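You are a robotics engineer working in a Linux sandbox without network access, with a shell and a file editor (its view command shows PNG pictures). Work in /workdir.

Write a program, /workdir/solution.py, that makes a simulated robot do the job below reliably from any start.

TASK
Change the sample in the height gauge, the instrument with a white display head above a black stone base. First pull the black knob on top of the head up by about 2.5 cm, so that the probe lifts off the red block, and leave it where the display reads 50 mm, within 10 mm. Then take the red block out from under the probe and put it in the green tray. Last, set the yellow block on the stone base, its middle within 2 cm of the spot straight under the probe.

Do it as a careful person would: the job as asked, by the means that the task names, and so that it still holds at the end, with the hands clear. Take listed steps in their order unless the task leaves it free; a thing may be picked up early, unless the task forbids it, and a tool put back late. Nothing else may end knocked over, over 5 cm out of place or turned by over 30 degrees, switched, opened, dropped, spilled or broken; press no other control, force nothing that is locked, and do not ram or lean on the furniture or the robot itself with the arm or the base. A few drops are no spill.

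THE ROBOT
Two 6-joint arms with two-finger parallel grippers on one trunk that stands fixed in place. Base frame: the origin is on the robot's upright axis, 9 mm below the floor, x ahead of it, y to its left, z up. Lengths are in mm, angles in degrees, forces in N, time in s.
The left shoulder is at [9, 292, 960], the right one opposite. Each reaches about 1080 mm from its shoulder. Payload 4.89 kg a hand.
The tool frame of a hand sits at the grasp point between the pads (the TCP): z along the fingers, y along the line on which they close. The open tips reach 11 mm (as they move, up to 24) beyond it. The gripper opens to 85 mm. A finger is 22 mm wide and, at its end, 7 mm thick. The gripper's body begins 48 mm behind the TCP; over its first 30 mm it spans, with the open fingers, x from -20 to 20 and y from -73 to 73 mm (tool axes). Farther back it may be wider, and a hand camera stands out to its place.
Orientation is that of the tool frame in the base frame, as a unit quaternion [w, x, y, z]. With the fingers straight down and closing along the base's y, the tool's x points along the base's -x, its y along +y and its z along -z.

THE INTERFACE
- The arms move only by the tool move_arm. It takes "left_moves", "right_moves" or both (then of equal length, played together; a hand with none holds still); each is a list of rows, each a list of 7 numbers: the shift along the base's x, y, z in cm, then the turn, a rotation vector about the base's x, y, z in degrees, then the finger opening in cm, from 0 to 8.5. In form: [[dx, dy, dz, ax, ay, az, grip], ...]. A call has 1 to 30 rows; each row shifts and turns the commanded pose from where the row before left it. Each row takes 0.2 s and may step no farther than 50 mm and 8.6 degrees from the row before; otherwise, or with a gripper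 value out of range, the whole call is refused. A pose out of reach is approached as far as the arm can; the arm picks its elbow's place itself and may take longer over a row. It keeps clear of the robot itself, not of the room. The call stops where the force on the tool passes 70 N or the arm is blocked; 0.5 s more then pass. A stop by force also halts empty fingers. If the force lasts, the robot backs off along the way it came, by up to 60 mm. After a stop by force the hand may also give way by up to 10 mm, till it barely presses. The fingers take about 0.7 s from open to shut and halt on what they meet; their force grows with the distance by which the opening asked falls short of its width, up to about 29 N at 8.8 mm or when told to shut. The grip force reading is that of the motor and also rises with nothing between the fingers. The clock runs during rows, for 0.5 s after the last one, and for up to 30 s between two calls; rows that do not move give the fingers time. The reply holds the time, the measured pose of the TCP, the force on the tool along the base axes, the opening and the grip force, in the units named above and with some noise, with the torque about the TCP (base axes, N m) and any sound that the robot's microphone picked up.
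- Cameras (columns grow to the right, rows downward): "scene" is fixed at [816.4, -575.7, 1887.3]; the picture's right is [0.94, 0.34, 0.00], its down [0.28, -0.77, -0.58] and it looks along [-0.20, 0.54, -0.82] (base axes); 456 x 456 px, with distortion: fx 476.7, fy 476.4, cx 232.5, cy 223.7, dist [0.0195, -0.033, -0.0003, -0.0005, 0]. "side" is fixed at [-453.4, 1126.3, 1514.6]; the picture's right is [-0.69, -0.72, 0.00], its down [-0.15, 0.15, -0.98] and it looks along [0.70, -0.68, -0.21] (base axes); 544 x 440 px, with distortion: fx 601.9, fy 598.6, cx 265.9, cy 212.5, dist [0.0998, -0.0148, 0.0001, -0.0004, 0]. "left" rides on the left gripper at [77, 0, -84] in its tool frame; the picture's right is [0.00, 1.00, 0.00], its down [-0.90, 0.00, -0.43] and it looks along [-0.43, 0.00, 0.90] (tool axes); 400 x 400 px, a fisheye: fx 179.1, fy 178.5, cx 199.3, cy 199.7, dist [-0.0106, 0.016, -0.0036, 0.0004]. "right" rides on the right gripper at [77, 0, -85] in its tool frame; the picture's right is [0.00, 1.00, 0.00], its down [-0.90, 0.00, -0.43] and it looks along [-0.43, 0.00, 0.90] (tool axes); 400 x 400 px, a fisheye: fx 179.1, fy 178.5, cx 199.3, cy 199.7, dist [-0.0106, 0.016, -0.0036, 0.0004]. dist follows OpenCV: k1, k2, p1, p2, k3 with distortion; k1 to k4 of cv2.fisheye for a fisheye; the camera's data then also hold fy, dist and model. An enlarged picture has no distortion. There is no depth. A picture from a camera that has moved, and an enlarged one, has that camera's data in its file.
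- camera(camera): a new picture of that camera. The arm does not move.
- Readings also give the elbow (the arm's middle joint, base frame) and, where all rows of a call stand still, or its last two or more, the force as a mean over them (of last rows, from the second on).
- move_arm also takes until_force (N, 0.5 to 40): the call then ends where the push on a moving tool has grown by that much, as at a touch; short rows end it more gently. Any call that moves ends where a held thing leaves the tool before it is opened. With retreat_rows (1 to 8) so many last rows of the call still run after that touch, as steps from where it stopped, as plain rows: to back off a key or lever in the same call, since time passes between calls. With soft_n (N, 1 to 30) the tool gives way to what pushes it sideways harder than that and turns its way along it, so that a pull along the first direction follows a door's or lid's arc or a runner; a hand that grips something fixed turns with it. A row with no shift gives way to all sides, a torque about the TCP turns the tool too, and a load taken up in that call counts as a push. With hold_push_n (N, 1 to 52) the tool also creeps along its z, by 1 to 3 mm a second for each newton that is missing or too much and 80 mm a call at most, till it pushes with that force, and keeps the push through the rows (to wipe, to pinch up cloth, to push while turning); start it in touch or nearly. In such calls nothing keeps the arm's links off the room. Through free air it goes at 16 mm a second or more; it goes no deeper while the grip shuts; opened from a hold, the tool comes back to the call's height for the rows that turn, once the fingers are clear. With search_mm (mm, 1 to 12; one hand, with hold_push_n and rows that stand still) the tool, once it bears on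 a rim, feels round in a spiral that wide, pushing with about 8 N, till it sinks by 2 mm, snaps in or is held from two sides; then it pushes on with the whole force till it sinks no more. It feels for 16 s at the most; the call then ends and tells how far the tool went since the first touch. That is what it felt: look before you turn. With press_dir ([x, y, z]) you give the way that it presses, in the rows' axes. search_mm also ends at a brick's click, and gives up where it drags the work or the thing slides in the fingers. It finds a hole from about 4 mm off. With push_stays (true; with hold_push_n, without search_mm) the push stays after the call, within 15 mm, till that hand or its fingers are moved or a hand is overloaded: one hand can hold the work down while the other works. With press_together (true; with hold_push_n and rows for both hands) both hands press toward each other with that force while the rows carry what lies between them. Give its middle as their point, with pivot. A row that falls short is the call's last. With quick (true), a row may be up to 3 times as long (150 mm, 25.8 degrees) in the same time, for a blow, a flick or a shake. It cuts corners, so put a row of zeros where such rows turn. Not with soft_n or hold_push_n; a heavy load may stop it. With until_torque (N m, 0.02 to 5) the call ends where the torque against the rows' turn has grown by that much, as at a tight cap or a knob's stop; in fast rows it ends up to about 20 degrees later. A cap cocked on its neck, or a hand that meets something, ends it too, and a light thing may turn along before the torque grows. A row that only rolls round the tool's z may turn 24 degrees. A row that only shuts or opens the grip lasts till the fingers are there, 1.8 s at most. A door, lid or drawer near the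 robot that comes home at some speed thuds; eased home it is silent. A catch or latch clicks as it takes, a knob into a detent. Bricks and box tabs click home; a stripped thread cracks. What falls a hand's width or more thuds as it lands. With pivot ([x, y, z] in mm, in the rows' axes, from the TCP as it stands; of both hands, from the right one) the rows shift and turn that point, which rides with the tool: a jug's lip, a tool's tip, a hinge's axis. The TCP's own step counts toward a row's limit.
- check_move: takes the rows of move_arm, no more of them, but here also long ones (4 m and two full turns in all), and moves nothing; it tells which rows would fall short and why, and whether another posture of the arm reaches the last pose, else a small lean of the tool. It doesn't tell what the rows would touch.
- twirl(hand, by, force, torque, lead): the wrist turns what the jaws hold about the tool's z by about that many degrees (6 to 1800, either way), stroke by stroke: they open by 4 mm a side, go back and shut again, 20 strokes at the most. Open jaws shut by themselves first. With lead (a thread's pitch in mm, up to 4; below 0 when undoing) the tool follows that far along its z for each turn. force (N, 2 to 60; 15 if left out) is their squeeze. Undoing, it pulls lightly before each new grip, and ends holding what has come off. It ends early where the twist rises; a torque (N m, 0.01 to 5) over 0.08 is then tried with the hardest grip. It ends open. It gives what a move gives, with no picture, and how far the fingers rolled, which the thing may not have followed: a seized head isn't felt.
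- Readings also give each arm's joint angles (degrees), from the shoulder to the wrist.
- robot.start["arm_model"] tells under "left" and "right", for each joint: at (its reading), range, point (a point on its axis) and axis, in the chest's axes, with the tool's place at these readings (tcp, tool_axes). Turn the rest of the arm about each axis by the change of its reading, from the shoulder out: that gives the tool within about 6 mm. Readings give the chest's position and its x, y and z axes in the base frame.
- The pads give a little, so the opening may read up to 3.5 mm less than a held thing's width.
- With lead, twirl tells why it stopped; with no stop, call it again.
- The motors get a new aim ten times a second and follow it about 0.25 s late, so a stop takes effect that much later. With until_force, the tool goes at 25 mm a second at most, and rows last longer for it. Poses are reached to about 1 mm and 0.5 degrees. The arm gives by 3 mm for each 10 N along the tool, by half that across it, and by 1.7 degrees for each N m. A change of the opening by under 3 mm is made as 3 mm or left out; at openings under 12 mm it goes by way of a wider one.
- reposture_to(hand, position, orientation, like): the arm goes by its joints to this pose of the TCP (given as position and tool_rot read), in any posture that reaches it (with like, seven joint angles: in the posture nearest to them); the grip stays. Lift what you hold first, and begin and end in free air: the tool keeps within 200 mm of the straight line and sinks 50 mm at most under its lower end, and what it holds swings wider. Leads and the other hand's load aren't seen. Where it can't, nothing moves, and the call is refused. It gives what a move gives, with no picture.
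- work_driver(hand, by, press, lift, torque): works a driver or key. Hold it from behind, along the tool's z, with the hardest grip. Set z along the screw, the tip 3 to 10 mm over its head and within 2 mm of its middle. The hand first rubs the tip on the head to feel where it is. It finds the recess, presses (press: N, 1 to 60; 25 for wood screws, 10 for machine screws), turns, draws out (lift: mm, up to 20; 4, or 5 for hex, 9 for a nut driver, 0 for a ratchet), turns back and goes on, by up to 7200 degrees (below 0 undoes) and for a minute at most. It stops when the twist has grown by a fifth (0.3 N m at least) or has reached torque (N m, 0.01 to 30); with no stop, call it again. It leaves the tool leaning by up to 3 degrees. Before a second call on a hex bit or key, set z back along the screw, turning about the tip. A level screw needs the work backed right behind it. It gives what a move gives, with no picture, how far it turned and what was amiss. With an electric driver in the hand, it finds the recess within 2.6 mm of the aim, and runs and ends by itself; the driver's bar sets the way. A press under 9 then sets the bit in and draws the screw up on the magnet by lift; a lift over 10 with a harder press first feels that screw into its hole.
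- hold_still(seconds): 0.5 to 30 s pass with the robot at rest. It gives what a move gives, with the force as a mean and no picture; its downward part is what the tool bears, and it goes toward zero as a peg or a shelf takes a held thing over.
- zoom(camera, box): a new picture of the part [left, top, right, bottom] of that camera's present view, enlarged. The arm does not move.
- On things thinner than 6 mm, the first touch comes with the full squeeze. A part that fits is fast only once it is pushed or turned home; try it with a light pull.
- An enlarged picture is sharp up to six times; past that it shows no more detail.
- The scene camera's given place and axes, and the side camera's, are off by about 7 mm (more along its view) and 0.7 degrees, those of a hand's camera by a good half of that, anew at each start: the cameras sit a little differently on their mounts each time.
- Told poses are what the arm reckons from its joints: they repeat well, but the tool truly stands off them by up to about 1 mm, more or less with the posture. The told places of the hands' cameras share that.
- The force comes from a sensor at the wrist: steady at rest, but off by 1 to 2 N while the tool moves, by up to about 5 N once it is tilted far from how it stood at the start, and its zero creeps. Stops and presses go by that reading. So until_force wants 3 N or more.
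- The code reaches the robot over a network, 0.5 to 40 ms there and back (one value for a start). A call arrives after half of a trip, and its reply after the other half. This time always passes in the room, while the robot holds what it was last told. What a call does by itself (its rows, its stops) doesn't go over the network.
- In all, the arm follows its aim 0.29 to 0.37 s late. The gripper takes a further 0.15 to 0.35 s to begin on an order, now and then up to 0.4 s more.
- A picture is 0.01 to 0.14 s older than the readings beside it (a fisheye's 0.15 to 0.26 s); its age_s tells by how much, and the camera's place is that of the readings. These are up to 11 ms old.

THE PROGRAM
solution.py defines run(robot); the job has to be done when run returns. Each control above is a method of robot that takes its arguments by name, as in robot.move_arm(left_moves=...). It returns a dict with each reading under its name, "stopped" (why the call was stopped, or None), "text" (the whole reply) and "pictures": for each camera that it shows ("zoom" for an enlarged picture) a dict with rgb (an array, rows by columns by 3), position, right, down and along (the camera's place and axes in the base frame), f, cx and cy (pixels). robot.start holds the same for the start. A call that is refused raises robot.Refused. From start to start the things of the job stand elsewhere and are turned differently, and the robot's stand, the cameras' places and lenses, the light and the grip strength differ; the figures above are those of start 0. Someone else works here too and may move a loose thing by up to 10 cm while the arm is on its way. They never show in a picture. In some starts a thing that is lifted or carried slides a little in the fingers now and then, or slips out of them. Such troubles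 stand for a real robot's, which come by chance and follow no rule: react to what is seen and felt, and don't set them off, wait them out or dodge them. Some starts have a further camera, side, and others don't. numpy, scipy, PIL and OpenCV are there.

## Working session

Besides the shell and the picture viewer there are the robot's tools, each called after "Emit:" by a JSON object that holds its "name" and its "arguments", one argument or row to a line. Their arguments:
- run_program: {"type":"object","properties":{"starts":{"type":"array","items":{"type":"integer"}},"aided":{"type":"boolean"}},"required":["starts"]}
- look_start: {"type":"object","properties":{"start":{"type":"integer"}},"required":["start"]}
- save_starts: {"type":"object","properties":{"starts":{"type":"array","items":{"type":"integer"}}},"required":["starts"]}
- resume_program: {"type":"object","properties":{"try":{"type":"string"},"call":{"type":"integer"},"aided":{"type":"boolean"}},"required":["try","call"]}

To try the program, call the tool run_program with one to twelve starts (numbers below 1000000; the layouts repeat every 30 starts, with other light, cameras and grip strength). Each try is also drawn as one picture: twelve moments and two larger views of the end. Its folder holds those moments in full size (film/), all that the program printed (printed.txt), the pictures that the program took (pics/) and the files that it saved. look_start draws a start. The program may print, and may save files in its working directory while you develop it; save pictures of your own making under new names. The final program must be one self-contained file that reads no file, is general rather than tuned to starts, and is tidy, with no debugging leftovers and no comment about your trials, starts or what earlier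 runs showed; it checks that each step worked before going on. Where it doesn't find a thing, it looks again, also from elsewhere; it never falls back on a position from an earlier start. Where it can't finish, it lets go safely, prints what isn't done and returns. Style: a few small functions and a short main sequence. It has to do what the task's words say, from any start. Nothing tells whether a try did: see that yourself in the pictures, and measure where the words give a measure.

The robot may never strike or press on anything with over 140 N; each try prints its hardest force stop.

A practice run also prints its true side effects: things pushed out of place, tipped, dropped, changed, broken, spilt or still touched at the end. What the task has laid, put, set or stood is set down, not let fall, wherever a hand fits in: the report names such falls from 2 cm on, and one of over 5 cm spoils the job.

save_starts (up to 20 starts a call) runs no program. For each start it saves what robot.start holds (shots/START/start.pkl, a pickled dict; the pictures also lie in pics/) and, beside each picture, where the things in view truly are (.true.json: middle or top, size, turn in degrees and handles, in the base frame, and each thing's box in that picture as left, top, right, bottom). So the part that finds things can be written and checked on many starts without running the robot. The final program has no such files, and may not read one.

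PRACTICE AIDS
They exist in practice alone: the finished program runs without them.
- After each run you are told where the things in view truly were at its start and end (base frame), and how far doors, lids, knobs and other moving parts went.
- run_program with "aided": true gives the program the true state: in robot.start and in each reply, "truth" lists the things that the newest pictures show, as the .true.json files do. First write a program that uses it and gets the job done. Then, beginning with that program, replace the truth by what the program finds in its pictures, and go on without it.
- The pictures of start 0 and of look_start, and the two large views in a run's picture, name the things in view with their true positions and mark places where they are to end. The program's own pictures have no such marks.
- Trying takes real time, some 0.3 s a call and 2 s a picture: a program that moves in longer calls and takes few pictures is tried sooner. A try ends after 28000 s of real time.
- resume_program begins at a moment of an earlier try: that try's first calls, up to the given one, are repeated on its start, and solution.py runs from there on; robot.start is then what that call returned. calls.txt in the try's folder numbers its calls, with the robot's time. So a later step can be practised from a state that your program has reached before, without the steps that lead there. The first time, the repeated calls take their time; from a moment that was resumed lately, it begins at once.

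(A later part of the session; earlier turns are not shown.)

```bash
cd /workdir && grep -v "spot green\|camera\|plan_tray\|plan_block_view" runs/020_start17/log.txt | awk '!s[substr($0,1,60)]++' | cut -c1-130 | head -45
```

```text
  spot red False 0.1s
  spot red True [954.8 239.9 891.  -95.3] (40, 50, 22) ERR [ -3.2 -12.1   0.   83.7] 0.9s
  plan_grasp left -1000 None 0.3s
  plan_drag left -23.8 [973.  282.7 928.3 -31.4  55. ] 0.0s
  plan_grasp right -1000 None 0.1s
  plan_drag right -1000 None 0.2s
#4 t=93.2 left 4r  [842.8, 211.2, 989.3] F [-0.5, -0.6, -3.0] o 72.4 elb 88.7  
PRINT Trying again: the left hand didn't get there: None
  spot red True [954.2 250.1 891.   -1.4] (40, 50, 22) ERR [-3.8 -1.9  0.  -2.4] 0.6s
  plan_drag left -23.6 [964.2 295.5 928.3 -20.8  55. ] 0.0s
#7 t=99.9 left 5r  [861.4, 244.7, 1135.5] F [-0.6, -0.8, -3.2] o 72.4 elb 77.9  
#8 t=101.2 left 3r  [879.6, 278.3, 1121.0] F [-0.6, -1.1, -2.4] o 72.4 elb 77.3  
  spot red True [958.7 249.3 891.    5.3] (40, 50, 22) ERR [ 0.7 -2.7  0.   4.3] 0.5s
  plan_drag left -23.6 [968.7 294.7 928.3 -20.8  55. ] 0.0s
#11 t=105.5 left 7r  [879.6, 278.5, 1120.9] F [-0.8, -0.8, -2.2] o 85.2 elb 77.3  
#12 t=106.8 left 3r  [825.8, 297.3, 1057.2] F [-0.3, -0.3, -2.2] o 85.2 elb 97.0  
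#13 t=108.4 left 5r  [913.2, 315.7, 943.4] F [-1.9, -0.2, -2.5] o 85.2 elb 86.7  
#14 t=111.5 left 2r {'until_force': 5} [968.3, 294.6, 936.1] F [-1.8, 0.0, -2.8] o 85.2 elb 74.2  
#15 t=114.3 left 14r {'until_force': 3} [968.2, 294.7, 927.8] F [-0.7, -0.8, -1.8] o 85.2 elb 74.3 stopped in row 12 (left hand): 
#16 t=115.2 left 1r  [967.8, 294.8, 928.2] F [-1.4, -0.3, 1.1] o 85.2 elb 74.6  
#17 t=118.7 left 14r  [930.9, 308.8, 928.3] F [0.3, -1.6, 0.5] o 85.2 elb 83.3  
   ~ test [922.0, 266.0, 902.0] -89.0 [891.0, 913.0]
#18 t=120.5 left 6r  [884.5, 325.4, 960.3] F [-0.8, -0.8, -2.7] o 85.2 elb 92.5  
   ~ test [919.0, 267.0, 902.0] -89.0 [891.0, 913.0]
#19 t=122.0 left 4r  [811.8, 302.3, 1041.2] F [-0.5, -0.6, -2.6] o 85.2 elb 100.5  
#20 t=123.5 left 4r  [879.7, 278.7, 1120.2] F [-0.4, -0.5, -2.7] o 85.2 elb 77.0  
  spot red True [918.7 264.3 891.    0.6] (40, 50, 22) ERR [-0.3 -2.7  0.  -0.4] 0.9s
  plan_grasp left -12.2 [913.  266.3 918.  -19.4  46. ] 0.1s
  plan_drag left -23.5 [920.3 310.7 928.3 -10.3  55. ] 0.0s
  plan_drag right -33.5 [918.6 215.7 927.9  18.5  62. ] 0.3s
#23 t=129.4 left 2r  [843.3, 291.0, 1121.0] F [-0.4, -0.4, -2.2] o 85.2 elb 85.3  
  spot red True [918.4 264.1 891.    1.2] (40, 50, 22) ERR [-0.6 -2.9  0.   0.2] 0.6s
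  plan_grasp left -12.4 [912.7 266.  918.  -18.8  46. ] 0.1s
  plan_drag left -23.5 [920.1 310.5 928.3 -10.3  55. ] 0.0s
#26 t=133.6 left 7r  [843.5, 291.0, 1121.1] F [-0.5, -0.7, -2.4] o 81.2 elb 85.2  
#27 t=134.8 left 3r  [857.9, 285.5, 1040.8] F [-0.8, -0.6, -2.4] o 81.2 elb 89.1  
#28 t=136.1 left 3r  [871.9, 279.7, 959.7] F [-0.9, -0.6, -2.5] o 81.2 elb 90.7  
#29 t=139.2 left 2r {'until_force': 6} [912.6, 266.1, 917.3] F [-1.3, -0.4, -2.5] o 81.2 elb 83.0  
  seen_elsewhere False 0.1s
#32 t=142.9 left 7r  [912.5, 266.2, 917.7] F [-1.1, -0.6, -2.6] o 59.2 elb 83.0  
   ~ test [918.0, 265.0, 902.0] -92.0 [891.0, 913.0]
#33 t=143.9 left 2r  [902.4, 269.4, 928.1] F [-0.1, -0.9, -3.4] o 59.2 elb 85.0  
   ~ test [908.0, 268.0, 912.0] -93.0 [901.0, 924.0]
#34 t=146.0 left 7r  [855.9, 286.2, 937.6] F [-0.5, -1.2, -2.6] o 59.2 elb 94.7  
   ~ test [861.0, 285.0, 922.0] -92.0 [911.0, 933.0]
```

```bash
cd /workdir && wc -l main.py dbg.py && sed -n 1,520p main.py
```

```text
 1021 main.py
   51 dbg.py
 1072 total
"""Change the sample in the height gauge.

Lengths are in mm and angles in degrees, in the robot's base frame.
A place is [x, y, z, yaw]: the middle of a thing's foot and its heading. The gauge's place is
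the spot on the stone under the probe, heading from the display toward the column.
A pose is [x, y, z, yaw, tilt]: a hand's TCP, its fingers tilted from straight down toward yaw.
"""
from collections import namedtuple
from functools import lru_cache
from itertools import chain, islice, product, starmap

import cv2
import numpy as np
from scipy.ndimage import binary_fill_holes
from scipy.optimize import least_squares
from scipy.spatial.transform import Rotation

UP = np.array([0.0, 0.0, 1.0])
WANTED_READING = 50

# Sizes and offsets are [ahead, left, up]; a shape is a list of (size, offset of the foot) boxes.
BLOCK = (40, 50, 22)
BLOCK_ON_EDGE = [(22, 50, 40), (22, 40, 50)]
TRAY, TRAY_FLOOR = (179, 140, 40), 4
TRAY_WALLS = [((179, 5, 40), (0, 67.5, 0)), ((179, 5, 40), (0, -67.5, 0)),
              ((5, 140, 40), (87, 0, 0)), ((5, 140, 40), (-87, 0, 0))]
STONE_HEIGHT = 35
STONE = ((180, 150, STONE_HEIGHT), (20, 0, -STONE_HEIGHT))
HEAD, BUTTON = ((126, 60, 65), (37, 0, 140)), ((8, 16, 16), (-30, 0, 153))
COLUMN = ((26, 26, 240), (82, 0, 0))
PROBE, KNOB = ((8, 8, 200), (0, 0, 48)), ((26, 26, 50), (0, 0, 230))
KNOB_OVER_TIP, KNOB_WIDTH = 218, 25
BENCH_TOP = ((700, 3000, 40), (150, 0, -STONE_HEIGHT - 40))
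NEXT_STATION, UPSTAND = ((300, 330, 500), (40, 435, -35)), ((200, 3000, 200), (540, 0, -35))
VICE = [((170, 150, 15), (0, 0, 0)), ((140, 100, 102), (15, 0, 0)), ((20, 50, 88), (-88, 0, 0))]
VICE_CRANK = ((115, 30, 90), (-120, 0, 0)), ((110, 30, 30), (-215, 0, 0))

# The display's middle, its digits' (offset to the left, weight), and the glyphs 0 to 9.
DISPLAY = np.array([-26.0, 0.0, 183.0])
DIGIT_PLACES = ((17.6, 10), (12.9, 1), (5.9, 0.1))
DIGITS = (
    "146640 499973 476445 464345 454346 564346 565445 588864 378961",
    "024530 488851 467851 125751 015751 015751 115751 357874 689997",
    "267652 689985 543576 002686 025774 268741 577300 787654 899996",
    "268863 799997 443477 013686 038984 013687 432377 898897 479984",
    "002453 025886 137886 257785 455675 664686 899998 445787 001475",
    "356664 689885 653100 688753 789997 222477 110377 776787 479985",
    "036762 389986 475222 576652 799986 675357 674257 588787 268984",
    "467765 689998 112465 002564 014762 125741 246631 356520 356420",
    "057750 388874 355334 277653 179972 366444 453125 477665 168871",
    "145530 699974 675565 664356 687677 488987 112466 566665 589962",
)

# The arm, and the poses in which it works.
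UPPER_ARM, FOREARM, WRIST_OFFSET, WRIST_LINK, HAND_LENGTH = 425, 392, 134, 100, 242
SHORTEST_SPAN, LONGEST_SPAN = 168, 815
OPEN, SHUT, FINGERTIP = 85, 0, (11, 46, 11)
VIEW_TILT, KNOB_TILT, BLOCK_TILT, BLOCK_TILTS = 44, 60, 46, (58, 52, 46, 40, 33, 26, 13, 0)
GRASP_HEIGHT, CARRY_HEIGHT, HOVER, DRAG, FINGER_PLAY = 27, 54, 8, 40, 22
AMPLE_ROOM = 16

Thing = namedtuple("Thing", "place size")
Plan = namedtuple("Plan", "merit pose")
Hold = namedtuple("Hold", "width level_tilt")
USUAL_HOLD = Hold(BLOCK[1], BLOCK_TILT)


class Trouble(Exception):
    """A step didn't work."""


# ---------------------------------------------------------------- geometry

def unit(vectors):
    return vectors / np.linalg.norm(vectors, axis=-1, keepdims=True)


def wrap(angle, period=360):
    return (angle + period / 2) % period - period / 2


def bearing(vector):
    return np.degrees(np.arctan2(vector[1], vector[0]))


def level_axes(yaw):
    c, s = np.cos(np.radians(yaw)), np.sin(np.radians(yaw))
    return np.array([[c, s, 0], [-s, c, 0], [0, 0, 1]])


def world(place, offsets):
    """Base-frame points for [ahead, left, up] offsets from a place or pose."""
    return place[:3] + np.asarray(offsets) @ level_axes(place[3])


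def local(place, points):
    return (points - place[:3]) @ level_axes(place[3]).T


def shifted(pose, ahead=0, left=0, up=0):
    return np.r_[world(pose, (ahead, left, up)), pose[3:]]


def drawn_back(pose, length):
    """The pose that lies so far back along the fingers."""
    tilt = np.radians(pose[4])
    return shifted(pose, ahead=-length * np.sin(tilt), up=length * np.cos(tilt))


def attitudes(poses):
    return Rotation.from_euler("ZY", np.c_[poses[:, 3], 180 - poses[:, 4]], degrees=True)


def steps(waypoints, pace):
    """Poses along the waypoints, at most pace mm and 5 degrees apart, without the first."""
    counts = [max(np.linalg.norm((b - a)[:3]) / pace, np.linalg.norm((b - a)[3:]) / 5)
              for a, b in zip(waypoints, waypoints[1:])]
    return np.concatenate([np.linspace(a, b, int(count) + 2)[1:]
                           for a, b, count in zip(waypoints, waypoints[1:], counts)])


def corners_of(size, foot=(0, 0, 0), chamfer=1):
    """Corners of an upright box whose vertical edges are cut off."""
    a, b = size[0] / 2, size[1] / 2
    return np.array([[i * x, j * y, z] for x, y in ((a - chamfer, b), (a, b - chamfer))
                     for i, j, z in product((-1, 1), (-1, 1), (0, size[2]))]) + foot


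def box_distance(points, place, size, foot):
    beyond = abs(local(place, points) - foot - UP * size[2] / 2) - np.divide(size, 2)
    return np.linalg.norm(beyond.clip(0), axis=-1) + beyond.max(-1).clip(None, 0)


def is_over(point, place, size, foot=(0, 0, 0)):
    return all(abs(local(place, point[:3]) - foot)[:2] < np.divide(size[:2], 2))


def distance(a, b):
    return np.linalg.norm(a[:3] - b[:3])


# ---------------------------------------------------------------- seeing

class View:
    """A picture with its camera; shift corrects the camera's place along its own axes."""

    def __init__(self, picture, shift=(0, 0, 0)):
        self.rgb = picture["rgb"].astype(np.float32)
        self.channels = cv2.split(cv2.GaussianBlur(self.rgb, (0, 0), 0.6))
        self.axes = np.array([picture[key] for key in ("right", "down", "along")])
        self.eye = picture["position"] + np.asarray(shift) @ self.axes
        self.lens = cv2.fisheye if picture.get("model") == "fisheye" else cv2
        self.dist = np.array(picture.get("dist", np.zeros(4)), float)
        self.matrix = np.array([[picture["f"], 0, picture["cx"]],
                                [0, picture.get("fy", picture["f"]), picture["cy"]], [0, 0, 1]])

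    def pixels(self, points):
        seen = ((points - self.eye) @ self.axes.T).reshape(-1, 1, 3)
        pixels, _ = self.lens.projectPoints(seen, np.zeros(3), np.zeros(3), self.matrix, self.dist)
        return pixels.reshape(*points.shape[:-1], 2).astype(np.float32)

    def rays(self, pixels):
        flat = self.lens.undistortPoints(pixels.reshape(-1, 1, 2), self.matrix, self.dist)[:, 0]
        return unit(np.c_[flat, np.ones(len(flat))] @ self.axes)

    def brightness(self, pixels):
        return cv2.remap(self.rgb[..., 1], pixels, None, cv2.INTER_LINEAR)


class Outline:
    """A convex silhouette: how far it extends in each direction round its line of sight."""

    def __init__(self, view, rays):
        self.eye, self.aim = view.eye, unit(rays.min(0) + rays.max(0))
        across = unit(np.cross(self.aim, view.axes[1]))
        angles = np.radians(np.arange(0, 360, 6))[:, None]
        self.fan = np.cos(angles) * across + np.sin(angles) * np.cross(self.aim, across)
        self.extents = self.extents_of(rays)
        self.bleed = 1.5 / view.matrix[0, 0]

    def extents_of(self, rays):
        return (rays / (rays @ self.aim)[:, None] @ self.fan.T).max(0)

    def misfit(self, corners):
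        """By how many mm a shape's silhouette differs, apart from an even bleed of colour."""
        rays = corners - self.eye
        excess = self.extents_of(rays) - self.extents
        bleed = np.median(excess.reshape(2, -1).mean(0)).clip(-self.bleed, self.bleed)
        return (excess - bleed) * np.linalg.norm(rays.mean(0))

    def at_height(self, z):
        return self.eye + self.aim * (z - self.eye[2]) / min(self.aim[2], -1e-3)


def trimmed_hull(patch, trim):
    """The convex hull of a patch, without offshoots thinner than that share of it."""
    patch = np.pad(binary_fill_holes(patch), 1).astype(np.uint8)
    depth = cv2.distanceTransform(patch, cv2.DIST_L2, 5)
    thin = trim * depth.max()
    patch[cv2.distanceTransform(np.uint8(depth < thin), cv2.DIST_L2, 5) > 1.4 * thin] = 0
    return cv2.convexHull(cv2.findNonZero(patch)) - 1


def outlines(view, score, trim, core=0):
    """The outlines of the largest patches where score is above 0, and in part above core."""
    score = cv2.resize(score, None, fx=3, fy=3)
    mask = cv2.morphologyEx(np.uint8(score > 0), cv2.MORPH_OPEN, np.ones((7, 7), np.uint8))
    _, labels, stats, _ = cv2.connectedComponentsWithStats(mask)
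    areas, cores = stats[:, 4], np.bincount(labels[score > core], minlength=len(stats))
    for label in 1 + np.argsort(-areas[1:])[:12]:
        x, y, width, height, area = stats[label]
        if area > 400 and cores[label] > area / 8:
            hull = trimmed_hull(labels[y:y + height, x:x + width] == label, trim) + (x, y)
            yield Outline(view, view.rays((hull - 1) / 3))


def coloured(view, colour):
    """The outlines of the patches of that colour, with more or less of what glare has paled."""
    r, g, b = view.channels
    excess, levels = {"red": (r - np.maximum(g, b) - abs(g - b), (0.42, 0.2, 0.08)),
                      "yellow": (np.minimum(r, g) - b - abs(r - g) / 2, (0.42, 0.32, 0.24, 0.1)),
                      "green": (g - np.maximum(r, b), (0.15, 0.08)),
                      "blue": (np.minimum(b - r, 5 * (b - g)), (0.12, 0.04, -0.03))}[colour]
    strength = excess / (np.max([r, g, b], 0) + 10)
    trim = 0.35 if colour in ("red", "yellow") else 0  # the blocks are mirrored in the column
    return [seen for level in levels
            for seen in outlines(view, strength - level, trim, core=levels[0] - level)]


def stony(view, bounds):
    """The outlines of the largest dark patch and the largest grey patch within those points."""
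    region = np.zeros(view.rgb.shape[:2], np.uint8)
    cv2.fillConvexPoly(region, cv2.convexHull(view.pixels(bounds)).astype(np.int32), 1)
    r, g, b = view.channels
    for level in (r + g + b, np.maximum(r, g) - b) if region.any() else ():
        limit = np.percentile(level[region > 0], [10, 90]).mean()
        yield from islice(outlines(view, np.where(region, limit - level, -10), trim=0.25), 1)


def fit(parts, guess, free_height=False):
    """(misfit, place) for the place at which all (corners, outline) pairs agree best."""
    free = np.eye(4)[[0, 1, 2, 3] if free_height else [0, 1, 3]]

    def misfits(change):
        place = guess + change @ free
        return np.concatenate([seen.misfit(world(place, corners)) for corners, seen in parts])

    best = least_squares(misfits, np.zeros(len(free)), loss="cauchy", f_scale=1.5, ftol=1e-4)
    return abs(best.fun).mean(), guess + best.x @ free


def sightings(view, colour, corners, heights):
    """Yield (misfit, place, outline) for each patch that could be that shape at such a height."""
    size = np.ptp(corners, axis=0)
    for seen, z in product(coloured(view, colour), heights):
        middle = seen.at_height(z + size[2] / 2)
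        width = 2 * seen.extents.mean() * (middle - seen.eye) @ seen.aim
        if 0.5 < width / size.max() < 1.6 and seen.aim[2] < -0.28 and np.hypot(*middle[:2]) < 1500:
            yield *best_of(fit([(corners, seen)], np.r_[middle[:2], z, bearing(middle) + turn])
                           for turn in (-60, -20, 20, 60, 90)), seen


def best_of(fits, worst=np.inf):
    """The (misfit, ...) entry with the smallest misfit, or None if none is under worst."""
    return min((each for each in fits if each[0] < worst), key=lambda each: each[0], default=None)


def find_bench(views):
    """The bench's height, from where the lines of sight to the tray cross, or None."""
    tray = corners_of(TRAY, chamfer=10)
    found = [best_of(sightings(view, "green", tray, range(600, 1100, 50)), 4) for view in views]
    found = [each for each in found if each]
    crossing = best_of([fit([(tray, a[2]), (tray, b[2])], a[1], free_height=True)
                        for a, b in product(found, found) if a[2].aim @ b[2].aim < 0.97], 8)
    return crossing and crossing[1][2]


def find_gauge(views, bench):
    """The gauge's rough place, from the red block and the stone round it, or None."""
    block, stone = corners_of(BLOCK, chamfer=4), corners_of(*STONE)
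    surroundings = corners_of((280, 280, STONE_HEIGHT), chamfer=80)
    best = best_of([fit([(block, red), (stone, grey)], np.r_[place[:3], bearing(place) + turn])
                    for view in views
                    for _, place, red in sightings(view, "red", block, [bench + STONE_HEIGHT])
                    for grey in stony(view, place[:3] - surroundings)
                    for turn in (-60, -20, 20, 60)], 8)


def find_vice(views, gauge):
    """The vice's place, or None. It faces the bench's front, as the gauge does."""
    corners = np.concatenate([corners_of(*box) for box in VICE])
    best = best_of([fit([(corners, seen)], np.r_[place[:3], gauge[3]]) for view in views
                    for _, place, seen in sightings(view, "blue", corners, [gauge[2] - STONE_HEIGHT])], 7)


def camera_shift(view, pose):
    """How far a hand's camera sits off its told place, from the dark edges of the open pads."""
    edges = [(np.linspace(a, b, 6), np.array(outward)) for a, b, outward in (
        ((-9, 42.5, 11), (9, 42.5, 11), (0, 0, 2.5)),
        ((-11, 42.5, -20), (-11, 42.5, 8), (-2.5, 0, 0)),
        ((11, 43.5, 11), (11, 48.5, 11), (0, 0, 2)),
        ((11, 50, -6), (11, 50, 9), (0, 1.2, 0)))]
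    shift = np.zeros(3)
    for step, count, band in ((1.5, 13, 1), (0.4, 4, 0.7)):
        shifts = shift + step * np.array(list(product(range(-count, count + 1), repeat=3)))
        contrast = 0
        for side in (-band, band):
            points = np.concatenate([(line + side * outward) * (1, mirror, 1)
                                     for line, outward in edges for mirror in (1, -1)])
            points = pose[:3] + attitudes(pose[None])[0].apply(points)
            pixels = view.pixels(points - (shifts @ view.axes)[:, None])
            contrast += side * (view.brightness(pixels) ** 3).sum(1)
        shift = shifts[contrast.argmax()]
    return shift


def head_front(view, middle, yaw, half_width, half_height, step):
    """(picture, its points): a piece of the head's front face, as if seen square on."""
    left, up = np.meshgrid(np.arange(half_width - step / 2, -half_width, -step),
                           np.arange(half_height - step / 2, -half_height, -step))
    grid = middle + np.dstack([0 * up, left, up]) @ level_axes(yaw)
    return view.brightness(view.pixels(grid)), grid


def find_display(view, gauge):
    """The middle of the dark display window, near where the gauge's place puts it, or None."""
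    face, grid = head_front(view, world(gauge, DISPLAY), gauge[3], 50, 40, 0.25)
    window = np.pad(np.zeros((88, 208), np.float32), 12, constant_values=1)
    match = cv2.matchTemplate(np.sqrt(face), window, cv2.TM_CCOEFF_NORMED)
    _, likeness, _, (column, row) = cv2.minMaxLoc(match)
    if likeness < 0.55:
        return None
    return grid[row + window.shape[0] // 2, column + window.shape[1] // 2]


def read_display(view, window, yaw):
    """The number on the display, to a tenth, or None if its digits aren't clear."""
    glyphs = [np.float32([list(map(int, row)) for row in glyph.split()]) for glyph in DIGITS]
    number = 0
    for left, weight in DIGIT_PLACES:
        offsets = list(product([-1.7], left + np.linspace(-0.8, 0.8, 9), np.linspace(0, 1, 4)))
        cells = [head_front(view, middle, yaw, 2.1, 3.15, 0.7)[0]
                 for middle in world(np.r_[window, yaw], offsets)]
        likeness = [max(cv2.matchTemplate(cell, glyph, cv2.TM_CCOEFF_NORMED).item()
                        for cell in cells) for glyph in glyphs]
        if max(likeness) < 0.7:
            return None
        number += weight * np.argmax(likeness)
    return number


# ---------------------------------------------------------------- moving

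@lru_cache
def hand_spheres(opening):
    """Rows of (x, y, z, radius) in the tool frame that fill the hand, without its very tips."""
    y = opening / 2 + 8
    z = np.sqrt(57 ** 2 - (y - 13) ** 2) - 77
    finger = [(0, y - 5, z + 29, 8), (0, y - 3, z + 15, 11), (0, y + 11, z - 6, 14),
              (0, y / 2 + 34, z - 28, 14), (0, 52, z - 48, 16), (0, 18, -85, 22),
              *np.linspace([(13, y, z, 7), (-13, y, z, 7)],
                           [(13, 13, -77, 7), (-13, 13, -77, 7)], 7)[:5].reshape(-1, 4)]
    camera = [(81, 0, -93, 17), (55, 0, -105, 15), (-37, 0, -92, 20), (-37, 0, -107, 20)]
    body = [(0, 0, -back, 39) for back in range(115, 270, 25)]
    return np.r_[finger, np.multiply(finger, (1, -1, 1, 1)), camera, body]


class Arm:
    """One arm with its gripper and camera."""

    def __init__(self, robot, side):
        self.robot, self.side, self.reply = robot, side, robot.start
        self.base = np.add(robot.start["arm_model"][side]["point"][0], robot.start["chest position"])
        self.offset = WRIST_OFFSET if side == "right" else -WRIST_OFFSET
        self.home = self.pose
        self.grip = OPEN
        self.held = None
        self.hindered_at = []
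        self.camera_shift = np.zeros(3)

    @property
    def pose(self):
        _, y, z = Rotation.from_quat(np.roll(self.reply[self.side + "_tool_rot"], -1)).apply(np.eye(3))
        at, yaw = self.reply[self.side + "_position"], bearing(y) - 90
        return self.facing_out(np.r_[at, yaw, bearing([-z[2], z @ level_axes(yaw)[0]])])

    @property
    def opening(self):
        return self.reply[self.side + "_opening"]

    def outward(self, point):
        return bearing(point[:3] - self.base)

    def facing_out(self, pose):
        """The same pose, with the yaw counted from the way in which the arm points."""
        return np.r_[pose[:3], self.outward(pose) + wrap(pose[3] - self.outward(pose)), pose[4]]

    def misgiving(self, pose):
        """A cost that grows toward the poses in which the arm has been hindered."""
        return sum(15 * np.exp(-np.linalg.norm(pose - each) / 30) for each in self.hindered_at)

    def joints(self, poses):
        """For each pose, the bends of the arm from the wrist to the elbow, and its spare reach."""
        fingers = attitudes(poses).apply(UP)
        wrist = poses[:, :3] - HAND_LENGTH * fingers
        x, y, _ = (wrist - self.base).T
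        swing = np.arctan2(y, x) - np.arcsin((self.offset / np.hypot(x, y)).clip(-1, 1))
        across = np.c_[-np.sin(swing), np.cos(swing), 0 * swing]
        bend = wrist - WRIST_LINK * unit(np.cross(fingers, across))
        end = bend - self.offset * across
        span, way = np.linalg.norm(end - self.base, axis=1)[:, None], unit(end - self.base)
        along = (UPPER_ARM ** 2 - FOREARM ** 2 + span ** 2) / (2 * span)
        rise = np.sqrt((UPPER_ARM ** 2 - along ** 2).clip(0))
        elbow = self.base + along * way + rise * np.cross(way, across)
        spare = np.min([2 * (LONGEST_SPAN - span[:, 0]), span[:, 0] - SHORTEST_SPAN,
                        np.hypot(x, y) - SHORTEST_SPAN,
                        135 - abs(wrap(poses[:, 3] - np.degrees(swing)))], axis=0)
        return (wrist, bend, end, elbow), spare

    def spheres(self, poses, opening):
        """(centres for each pose, radii) of spheres that fill the hand, the wrist and the forearm."""
        hand = hand_spheres(opening)
        centres = [poses[:, None, :3] + hand[:, :3] @ attitudes(poses).inv().as_matrix()]
        joints, counts = self.joints(poses)[0], (5, 7, 16)
        for a, b, count in zip(joints, joints[1:], counts):
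            centres.append(np.linspace(a, b + 25 * unit(b - a), count, axis=1))
        return np.concatenate(centres, axis=1), np.r_[hand[:, 3], np.repeat((48, 48, 60), counts)]

    def send(self, rows, **options):
        self.reply = self.robot.move_arm(**{self.side + "_moves": rows}, **options)
        return self.reply["stopped"]

    def move(self, target, pace=30, **options):
        """Go straight toward a pose; tell why the arm stopped, if it did."""
        poses = steps([self.pose, target], pace)
        now = Rotation.from_quat([np.roll(self.reply[self.side + "_tool_rot"], -1)])
        turns = Rotation.concatenate([now, attitudes(poses)])
        rows = np.c_[np.diff(poses[:, :3], axis=0, prepend=[self.pose[:3]]) / 10,
                     (turns[1:] * turns[:-1].inv()).as_rotvec(degrees=True),
                     np.full(len(poses), self.grip / 10)].tolist()
        for first in range(0, len(rows), 30):
            if self.send(rows[first:first + 30], **options):
                break
        return self.reply["stopped"]

    def reach(self, target, pace=30, **options):
        """Go straight to a pose, and make sure of it."""
        stopped = self.move(target, pace, **options)
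        if self.held and abs(self.opening - self.held.width) > 6:
            self.held = None
            raise Trouble("the block slipped out of the fingers")
        if distance(self.pose, target) > 6:
            self.hindered_at.append(target)
            raise Trouble(f"the {self.side} hand didn't get there: {stopped}")

    def set_grip(self, opening, **options):
        self.grip = min(opening, OPEN)
        self.send([[0, 0, 0, 0, 0, 0, self.grip / 10]] * 7, **options)

    def picture(self):
        self.reply = self.robot.hold_still(seconds=0.5)
        return self.robot.camera(camera=self.side)["pictures"][self.side]

    def look(self):
        return View(self.picture(), self.camera_shift)

    def look_closer(self, view, point, radius):
        """An enlarged view of what lies within radius of a point in the present view."""
        half = radius * view.matrix[0, 0] / np.linalg.norm(point - view.eye)
        middle = view.pixels(point).clip(half, np.array(view.rgb.shape[1::-1]) - half)
        box = np.r_[middle - half, middle + half].round().astype(int).tolist()
        return View(self.robot.zoom(camera=self.side, box=box)["pictures"]["zoom"], self.camera_shift)


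class Bench:
    """What is known of the things on the bench, and the arms that work among them."""

    def __init__(self, robot):
        self.robot = robot
        self.arms = [Arm(robot, "left"), Arm(robot, "right")]
        self.arm = self.height = self.gauge = self.vice = None
        self.things = {}
        self.first_places = []

    def scene(self):
        return View(self.robot.camera(camera="scene")["pictures"]["scene"])

    def surface_under(self, point):
        if is_over(point, self.gauge, *STONE):
            return self.gauge[2]
        if "green" in self.things and is_over(point, *self.things["green"]):
            return self.height + TRAY_FLOOR
        return self.height

    def spot(self, colour, view):
        """Note where the tray or block of that colour is; tell whether the view shows it."""
        if colour == "green":
            sizes, chamfer, heights = [TRAY], 10, [self.height]
        else:
            sizes, chamfer = [BLOCK, *BLOCK_ON_EDGE], 4
            heights = [self.height, self.height + TRAY_FLOOR, self.gauge[2]]
        best = best_of([(misfit + (size in BLOCK_ON_EDGE)
                         + 3 * (size != TRAY and place[2] != self.surface_under(place)), Thing(place, size))
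                        for size in sizes for misfit, place, _ in
                        sightings(view, colour, corners_of(size, chamfer=chamfer), heights)
                        if distance(place, self.gauge) < 750], 4)
        if best:
            self.things[colour] = best[1]
        return best is not None

    def obstacles(self, ignore=None):
        """The (place, size, foot) boxes that an arm has to keep clear of."""
        boxes = []
        if self.gauge is not None:
            boxes += [(self.gauge, *box)
                      for box in (STONE, HEAD, BUTTON, COLUMN, PROBE, KNOB,
                                  BENCH_TOP, NEXT_STATION, UPSTAND)]
        if self.vice is not None:
```

```bash
cd /workdir && sed -n 520,1100p main.py
```

```text
        if self.vice is not None:
            boxes += [(self.vice, *box) for box in (*VICE, *VICE_CRANK)]
        for colour, (place, size) in self.things.items():
            if colour != ignore:
                boxes += [(place, *box) for box in (TRAY_WALLS if size == TRAY else [(size, 0)])]
        return boxes

    def room(self, arm, waypoints, opening=OPEN, ignore=None):
        """The least clearance or spare reach of an arm along the waypoints."""
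        poses = steps([waypoints[0], *waypoints], 15)
        spare = arm.joints(poses)[1].min()
        if spare < 0:
            return spare
        centres, radii = arm.spheres(poses, opening)
        other, = (each for each in self.arms if each is not arm)
        boxes = self.obstacles(ignore) + [(other.home, (170, 170, 330), (-25, 0, -25))]
        return min(spare, *((box_distance(centres, *box) - radii).min() for box in boxes))

    def use(self, arm):
        """Work with that arm from now on; the other one goes home."""
        if self.arm not in (None, arm):
            self.travel(self.arm.home)
        self.arm = arm

    def travel(self, target, ignore=None):
        """Take the working arm to a pose by the shortest way that leaves enough room."""
        arm, start = self.arm, self.arm.pose
        wanted = min(AMPLE_ROOM * (1 if arm.held else 2),
                     *(self.room(arm, [end], arm.opening, ignore) - 2 for end in (start, target)))
        best_room, best_way = -np.inf, None
        for way in detours(start, target, climb_cost=4 if arm.held else 1):
            room = self.room(arm, way, arm.opening, ignore)
            if room > best_room + 1:
                best_room, best_way = room, way
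            if best_room >= wanted:
                break
        if best_room < min(wanted, 0):
            raise Trouble(f"there is no free way for the {arm.side} arm")
        for pose in best_way[1:]:
            arm.reach(pose, pace=20 if arm.held else 35)


def detours(start, target, climb_cost):
    """Ways between two poses, straight or through shifted waypoints, the shortest first."""
    ways = [[start, target]]
    level = (-160, -70, 0, 70, 160)
    for shift, shares in product(product(level, level, (0, 25, 80, 180, 300)),
                                 ((0,), (0.5,), (1,), (0, 1))):
        ways.append([start, *(start + share * (target - start) + np.r_[shift, 0, 0]
                              for share in shares), target])
    return sorted(ways, key=lambda way: np.linalg.norm(
        np.diff(way, axis=0) * (1, 1, climb_cost, 0, 0), axis=1).sum())


# ---------------------------------------------------------------- choosing poses

def best_plan(*plans):
    return max(plans, key=lambda plan: plan.merit)


def choose(arm, options, room_at):
    """The plan for the best of the (awkwardness, pose) options; with no pose if none has room."""
    best = Plan(-1000, None)
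    costs = [(awkwardness + arm.misgiving(pose), pose) for awkwardness, pose in options]
    for cost, pose in sorted(costs, key=lambda each: each[0]):
        if -cost <= best.merit:
            break
        room = min(room_at(pose), AMPLE_ROOM)
        if room > 0:
            best = best_plan(best, Plan(10 * np.log2(room / AMPLE_ROOM) - cost, pose))
    return best


def holding_pose(arm, point, yaw, tilt):
    """The pose in which the arm holds a block whose foot is at that point."""
    pose = np.r_[point[:3], yaw, tilt]
    return arm.facing_out(shifted(pose, ahead=-14 * np.sin(np.radians(tilt)), up=GRASP_HEIGHT))


def carried(bench, pose):
    """The pose, moved to the height at which a held block clears the tray and the stone."""
    return np.r_[pose[:2], bench.height + CARRY_HEIGHT + GRASP_HEIGHT, pose[3:]]


def way_out(bench, pose):
    """The poses by which a block is lifted; on the stone it is also drawn away from the probe."""
    if is_over(pose, bench.gauge, (140, 150), (35, 0, 0)):
        return [drawn_back(pose, 15), carried(bench, shifted(pose, ahead=-60))]
    return [carried(bench, pose)]


def hold_on(block, pose):
    """A block's width between the pads in that pose, and the tilt at which it then lies flat."""
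    sideways = abs(wrap(pose[3] - block.place[3], 180)) > 45
    return Hold(block.size[0 if sideways else 1], pose[4] + (0 if block.size == BLOCK else 90))


def least_opening(block, pose):
    """The opening at which a pad would just touch the block where it lies."""
    corners = world(block.place, corners_of(block.size, chamfer=3))
    return round(2 * abs(local(pose, corners)[:, 1]).max())


def slant(arm, tilt):
    """How far the held block is from lying flat at that tilt."""
    return abs(wrap(tilt - (arm.held or USUAL_HOLD).level_tilt, 180))


def overhang(arm, pose):
    """How much lower the held block's edge hangs in that pose than when it lies flat."""
    return 30 * np.sin(np.radians(slant(arm, pose[4])))


def plan_gauge_view(bench, arm):
    """A pose from which the hand's camera sees the stone and the display."""
    def option(turn, back):
        pose = shifted(np.r_[bench.gauge + (0, 0, 0, turn), VIEW_TILT], -back, 0, 230)
        return (abs(turn) + back - 100) / 20, arm.facing_out(pose)
    return choose(arm, starmap(option, product((0, -15, 15, -30, 30), (100, 140, 180, 220))),
                  lambda pose: bench.room(arm, [pose]) / 3)


def plan_knob(bench, arm, reading):
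    """A pose that has the knob between the pads."""
    def option(turn):
        place = bench.gauge + (0, 0, KNOB_OVER_TIP + reading, turn)
        return abs(turn) / 20, arm.facing_out(drawn_back(np.r_[place, KNOB_TILT], 6))
    return choose(arm, map(option, range(-60, 61, 15)), lambda pose: bench.room(
        arm, [drawn_back(pose, 70), pose, shifted(pose, up=WANTED_READING - reading)]))


def plan_block_view(bench, arm, colour):
    """A pose from which the hand's camera looks steeply down on a block, past the probe."""
    place = bench.things[colour].place
    approach = best_plan(plan_grasp(bench, arm, colour), plan_drag(bench, arm, colour)).pose
    yaw = arm.outward(place) if approach is None else approach[3]

    def option(turn, ahead, up):
        pose = arm.facing_out(np.r_[place[:3], yaw + turn, VIEW_TILT])
        hidden = is_over(bench.gauge, pose, (100, 70), (-65, 0, 0))
        return ((abs(turn) + abs(up - 150 + ahead) - ahead) / 20 + 10 * hidden,
                shifted(pose, ahead, 0, up))
    options = starmap(option, product(range(-60, 61, 20), range(-180, 21, 50), (130, 180, 230)))
    return choose(arm, options, lambda pose: bench.room(arm, [pose]) / 2)


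def plan_grasp(bench, arm, colour):
    """A pose that has a block between the pads, askew if room is tight."""
    block = bench.things[colour]

    def option(turn, skew, tilt):
        pose = holding_pose(arm, block.place, block.place[3] + turn + skew, tilt)
        twist = abs(pose[3] - arm.outward(pose)) + 2 * abs(wrap(pose[3] - bench.gauge[3]))
        return (twist / 60 + abs(skew) / 2 + min(abs(BLOCK_TILT - tilt), 24) / 2,
                shifted(pose, ahead=abs(skew) / 5))

    def room_at(pose):
        opening = least_opening(block, pose) + FINGER_PLAY
        return min(bench.room(arm, [drawn_back(pose, 60), pose], opening, colour),
                   bench.room(arm, [pose, *way_out(bench, pose)], hold_on(block, pose).width, colour))
    turns = range(0, 360, 90 if block.size == BLOCK else 180)
    return choose(arm, starmap(option, product(turns, range(-30, 31, 10), BLOCK_TILTS)), room_at)


def plan_drag(bench, arm, colour):
    """A pose in which one of the open fingers bears on a block, to draw it toward the hand."""
    place, size = bench.things[colour]

    def option(yaw, tilt, short, aside, finger):
        pose = shifted(np.r_[place[:3], yaw, tilt], -short, aside, size[2])
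        pose[:3] -= attitudes(pose[None])[0].apply(np.multiply(FINGERTIP, (1, finger, 1)))
        awkwardness = 22 + (short + abs(aside) + abs(tilt - 55)) / 3 + abs(yaw - outward) / 40
        return awkwardness, pose
    outward = arm.outward(place)
    yaws = [yaw for yaw in outward + np.arange(-90, 91, 10)
            if bench.surface_under(shifted(np.r_[place[:3], yaw], -DRAG - 15)) > place[2] - 2]
    options = starmap(option, product(yaws, (45, 55, 62, 69), (4, 11), (0, -9, 9), (1, -1)))
    return choose(arm, options, lambda pose: bench.room(
        arm, [shifted(pose, -60, 0, 15), shifted(pose, up=HOVER), pose, shifted(pose, -DRAG)], OPEN, colour))


def plan_rest(bench, arm, spots, turns):
    """A pose in which the held block is lowered onto one of the (awkwardness, point) spots."""
    def option(spot, turn, tilt):
        pose = holding_pose(arm, spot[1], arm.outward(spot[1]) + turn, tilt)
        hindrances = sum(np.linalg.norm((pose - each)[:4]) < 50 for each in arm.hindered_at)
        return spot[0] + abs(turn) / 40 + slant(arm, tilt) / 2 + 15 * hindrances, pose
    return choose(arm, starmap(option, product(spots, turns, BLOCK_TILTS)), lambda pose: bench.room(
        arm, [pose, shifted(pose, up=CARRY_HEIGHT)], BLOCK[1] + FINGER_PLAY))


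def plan_tray(bench, arm):
    """A pose in which the held block rests in the tray."""
    tray = bench.things["green"].place
    spots = [(np.hypot(ahead, 2 * left) / 15, world(tray, (ahead, left, TRAY_FLOOR)))
             for ahead, left in product(range(-50, 51, 25), range(-32, 33, 16))]
    return plan_rest(bench, arm, spots, range(-90, 91, 15))


def plan_free_spot(bench, arm):
    """A pose in which the held block rests on the bench, well away from other things."""
    shares = np.array([each for each in product(range(7), repeat=3) if sum(each) == 6]) / 6
    points = np.c_[shares @ np.array(bench.first_places)[:, :2], np.full(len(shares), bench.height)]
    gaps = np.min([box_distance(points, *box) for box in bench.obstacles()], axis=0)
    spots = [(max(distance(point, each.base) for each in bench.arms) / 20 - min(gap, 100) / 5, point)
             for point, gap in zip(points, gaps) if gap > 40]
    return plan_rest(bench, arm, spots, (-30, 0, 30))


def plan_stone(bench, arm):
    """A pose in which the held block rests under the probe."""
    options = [(abs(turn) / 15 + slant(arm, tilt),
                holding_pose(arm, bench.gauge, bench.gauge[3] + turn, tilt))
               for turn, tilt in product(range(-90, 91, 15), BLOCK_TILTS) if slant(arm, tilt) < 19]
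    return choose(arm, options, lambda pose: bench.room(
        arm, [shifted(pose, up=HOVER), pose, drawn_back(pose, 75)], BLOCK[1] + FINGER_PLAY, "yellow"))


def choose_arm(bench, point, merit_of):
    """Go on with the arm of the greater merit, else with the present or the nearer one."""
    bench.use(max(bench.arms, key=lambda arm: (
        merit_of(arm) + 4 * (arm is bench.arm) - distance(point, arm.base) / 100)))


def feasible(plan, what):
    if plan.pose is None:
        raise Trouble(f"{what} is out of reach or hemmed in")
    return plan.pose


# ---------------------------------------------------------------- looking

def calibrate(arm):
    """Find the hand's camera's true place, from the fingers before changing backgrounds."""
    pictures = [arm.picture()]
    for turn in (-20, 20):
        arm.reach(arm.home + (0, 0, 0, turn, 0))
        pictures.append(arm.picture())
    arm.reach(arm.home)
    brightest = np.max([picture["rgb"] for picture in pictures], axis=0)
    arm.camera_shift = camera_shift(View({**pictures[0], "rgb": brightest}), arm.home)


def overview(bench, arm, yaw):
    """Look out over the bench from the arm's home, its wrist staying where it is."""
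    bench.use(arm)
    wrist = drawn_back(arm.home, HAND_LENGTH)[:3]
    bench.travel(arm.facing_out(drawn_back(np.r_[wrist, yaw, 35], -HAND_LENGTH)))
    return arm.look()


def survey(bench):
    """Find the bench, the gauge and what stands round it."""
    for arm in bench.arms:
        calibrate(arm)
    views = [bench.scene()]
    for yaws in ((-15, 15), (25, -25), (-50, 50), (60, -60)):
        views += [overview(bench, arm, yaw) for arm, yaw in zip(bench.arms, yaws)]
        bench.height = find_bench(views)
        bench.gauge = bench.height and find_gauge(views, bench.height)
        if bench.gauge is not None:
            break
    else:
        raise Trouble("the gauge, the red block and the tray aren't all to be seen")
    beside = world(bench.gauge, (0, -450, 0))
    arm = min(bench.arms, key=lambda arm: distance(arm.home, beside))
    views.append(overview(bench, arm, bearing(beside - arm.home[:3])))
    choose_arm(bench, bench.gauge,
               lambda arm: plan_gauge_view(bench, arm).merit + plan_knob(bench, arm, BLOCK[2]).merit)
    inspect_gauge(bench)
    bench.vice = find_vice(views[1:], bench.gauge)
    if bench.vice is None:
        bench.vice = find_vice(views[:1], bench.gauge)
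    bench.first_places = [locate(bench, colour) for colour in ("green", "red", "yellow")]


def inspect_gauge(bench):
    """Measure the gauge's place from close by, and return what its display reads."""
    arm, stone = bench.arm, corners_of(*STONE)
    surroundings = corners_of(np.add(STONE[0], (80, 80, 0)), STONE[1])
    for nudge in ((0, 0, 0), (15, 0, -5), (-25, 15, 15), (-15, -15, -10)):
        bench.travel(shifted(feasible(plan_gauge_view(bench, bench.arm), "the gauge"), *nudge))
        view = arm.look()
        parts = [(stone, dark) for dark in stony(view, world(bench.gauge, surroundings))][:1]
        if not parts:
            continue
        gauge = fit(parts, bench.gauge)[1]
        close = arm.look_closer(view, world(gauge, DISPLAY), 50)
        for _ in range(2):
            window = find_display(close, gauge)
            if window is None:
                break
            sight = Outline(close, unit(window - close.eye)[None])
            misfit, gauge = fit(parts + [(DISPLAY[None], sight)], gauge, free_height=True)
        else:
            reading = read_display(close, window, gauge[3])
            if reading is not None and misfit < 10:
                bench.gauge, bench.height = gauge, gauge[2] - STONE_HEIGHT
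                return reading
    raise Trouble("the gauge's display can't be read")


def other_views(bench):
    """Yield new views of the scene and, if the hand is free, from other places."""
    yield bench.scene()
    for turn in () if bench.arm.held else (0, -50, 50):
        yield overview(bench, bench.arm, bearing(bench.gauge[:3] - bench.arm.home[:3]) + turn)
        yield bench.scene()


def locate(bench, colour):
    """Find a thing's place anew, and with it the tray's if the hand's camera shows that."""
    own_view = bench.arm.look()
    bench.spot("green", own_view)
    for view in chain([own_view], other_views(bench)):
        if bench.spot(colour, view):
            return bench.things[colour].place
    raise Trouble(f"nothing {colour} is to be seen")


def seen_elsewhere(bench, colour):
    """Whether the hand's camera clearly shows a block away from its noted place."""
    place, size = bench.things[colour]
    best = best_of([fit([(corners_of(size, chamfer=4), seen)], place)
                    for seen in coloured(bench.arm.look(), colour)], 1.5)
    return best is not None and distance(best[1], place) > 16


# ---------------------------------------------------------------- handling

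def fetch(bench, colour, plan_destination):
    """Look at a block from above and, unless it has moved, pick it up.

    Hemmed in, it is only drawn out. Held in a way that doesn't suit its destination, it is
    put aside for a better grasp.
    """
    def merit_of(arm):
        onward = max(plan_destination(bench, arm).merit, -20)
        return max(plan_grasp(bench, arm, colour).merit + onward, plan_drag(bench, arm, colour).merit - 10)

    expected, name = bench.things[colour].place, f"the {colour} block"
    choose_arm(bench, expected, merit_of)
    bench.travel(feasible(plan_block_view(bench, bench.arm, colour), name))
    if distance(locate(bench, colour), expected) > 15:
        return
    grasp, drag = plan_grasp(bench, bench.arm, colour), plan_drag(bench, bench.arm, colour)
    if drag.merit > grasp.merit:
        draw_out(bench, drag.pose)
    else:
        pick_up(bench, colour, feasible(grasp, name))
        if plan_destination(bench, bench.arm).pose is None:
            put_aside(bench)


def draw_out(bench, pose):
    """Press lightly on a block with a fingertip, and slide it toward the hand."""
    arm, viewpoint = bench.arm, bench.arm.pose
    arm.set_grip(OPEN)
    bench.travel(shifted(pose, -60, 0, 15))
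    if (not arm.move(shifted(pose, up=HOVER), until_force=5)
            and arm.move(shifted(pose, up=-6), pace=1, until_force=3)):
        arm.move(shifted(arm.pose, up=-1.5))
        arm.move(shifted(arm.pose, -DRAG, 0, -0.5), pace=3)
    else:
        arm.hindered_at.append(pose)
    arm.reach(drawn_back(arm.pose, 60), pace=12)
    bench.travel(viewpoint)


def pick_up(bench, colour, pose):
    """Grasp a block and lift it, clear of the probe."""
    arm, block = bench.arm, bench.things[colour]
    hold, width = hold_on(block, pose), least_opening(block, pose)
    arm.set_grip(width + FINGER_PLAY)
    bench.travel(drawn_back(pose, 60))
    if arm.move(pose, until_force=6):
        arm.hindered_at.append(pose)
    elif not seen_elsewhere(bench, colour):
        arm.set_grip(SHUT)
    if arm.grip != SHUT or arm.opening < hold.width - 6:
        let_go(arm, width)
        raise Trouble(f"the {colour} block wasn't between the fingers")
    arm.held = hold._replace(width=arm.opening)
    del bench.things[colour]
    for waypoint in way_out(bench, pose):
        arm.reach(waypoint, pace=8)


def carry_over(bench, pose):
    bench.travel(shifted(carried(bench, pose), up=overhang(bench.arm, pose)))


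def set_down(bench):
    """Lower the held block till it bears on what is under it, and let go."""
    arm, above = bench.arm, bench.arm.pose
    resting = np.r_[above[:2], bench.surface_under(above) + GRASP_HEIGHT, above[3:]]
    hovering = shifted(resting, up=overhang(arm, above) + HOVER)
    if not arm.move(hovering, pace=4, until_force=6):
        arm.move(shifted(resting, up=-5), pace=1, until_force=4)
    if arm.pose[2] > hovering[2] + 4:
        arm.hindered_at.append(resting)
        arm.reach(above, pace=10)
        raise Trouble("something was in the way of the block")
    let_go(arm, arm.held.width)


def let_go(arm, width):
    arm.held = None
    arm.set_grip(width + FINGER_PLAY)
    arm.reach(drawn_back(arm.pose, 70), pace=12)


def put_aside(bench):
    carry_over(bench, feasible(plan_free_spot(bench, bench.arm), "a free spot on the bench"))
    set_down(bench)


# ---------------------------------------------------------------- the job
# Each step looks first. It returns True if its aim is met, and else works toward it.

def raise_probe(bench):
    """raising the probe to 50 mm"""
    reading = inspect_gauge(bench)
    if abs(reading - WANTED_READING) < 5:
        return True
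    arm, pose = bench.arm, feasible(plan_knob(bench, bench.arm, reading), "the knob")
    arm.set_grip(OPEN)
    bench.travel(drawn_back(pose, 70))
    if not arm.move(pose, until_force=8):
        arm.set_grip(SHUT, soft_n=3)
    if abs(arm.opening - KNOB_WIDTH) < 7:
        arm.move(shifted(arm.pose, up=WANTED_READING - reading), pace=3)
    arm.set_grip(OPEN)
    arm.reach(drawn_back(arm.pose, 70))
    return False


def red_into_tray(bench):
    """putting the red block in the tray"""
    if not bench.arm.held:
        if is_over(locate(bench, "red"), bench.things["green"].place, np.subtract(TRAY, 30)):
            return True
        fetch(bench, "red", plan_tray)
    else:
        expected = bench.things["green"].place
        carry_over(bench, feasible(plan_tray(bench, bench.arm), "the tray"))
        if distance(locate(bench, "green"), expected) < 15:
            carry_over(bench, feasible(plan_tray(bench, bench.arm), "the tray"))
            set_down(bench)
            bench.travel(shifted(bench.arm.pose, up=60))
    return False


def yellow_under_probe(bench):
    """setting the yellow block under the probe"""
    if not bench.arm.held:
        if distance(locate(bench, "yellow"), bench.gauge) < 10:
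            return True
        fetch(bench, "yellow", plan_stone)
    else:
        pose = feasible(plan_stone(bench, bench.arm), "the spot under the probe")
        carry_over(bench, shifted(pose, ahead=-60))
        bench.arm.reach(shifted(pose, up=HOVER + overhang(bench.arm, pose) / 2), until_force=8)
        set_down(bench)
        bench.travel(feasible(plan_gauge_view(bench, bench.arm), "the gauge"))
    return False


def persist(bench, step):
    """Repeat a step, also after trouble, till it finds that its aim is met."""
    for _ in range(20):
        try:
            if step(bench):
                return
        except Trouble as trouble:
            print("Trying again:", trouble)
    raise Trouble("it didn't come right after many attempts")


def withdraw(bench):
    """Set down what is still held, and take the arm home."""
    if bench.arm and bench.arm.held:
        put_aside(bench)
    bench.use(None)


def run(robot):
    bench = Bench(robot)
    job = [raise_probe, red_into_tray, yellow_under_probe]
    left_to_do = job
    try:
        survey(bench)
        for step in job + job:  # the second round makes sure that everything still holds
            left_to_do = job[job.index(step):]
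            persist(bench, step)
        print("The sample is changed.")
    except (Trouble, robot.Refused) as trouble:
        print(f"Not done: {'; '.join(step.__doc__ for step in left_to_do)} ({trouble})")
    try:
        withdraw(bench)
    except (Trouble, robot.Refused) as trouble:
        print("The hand isn't clear of the work:", trouble)
```

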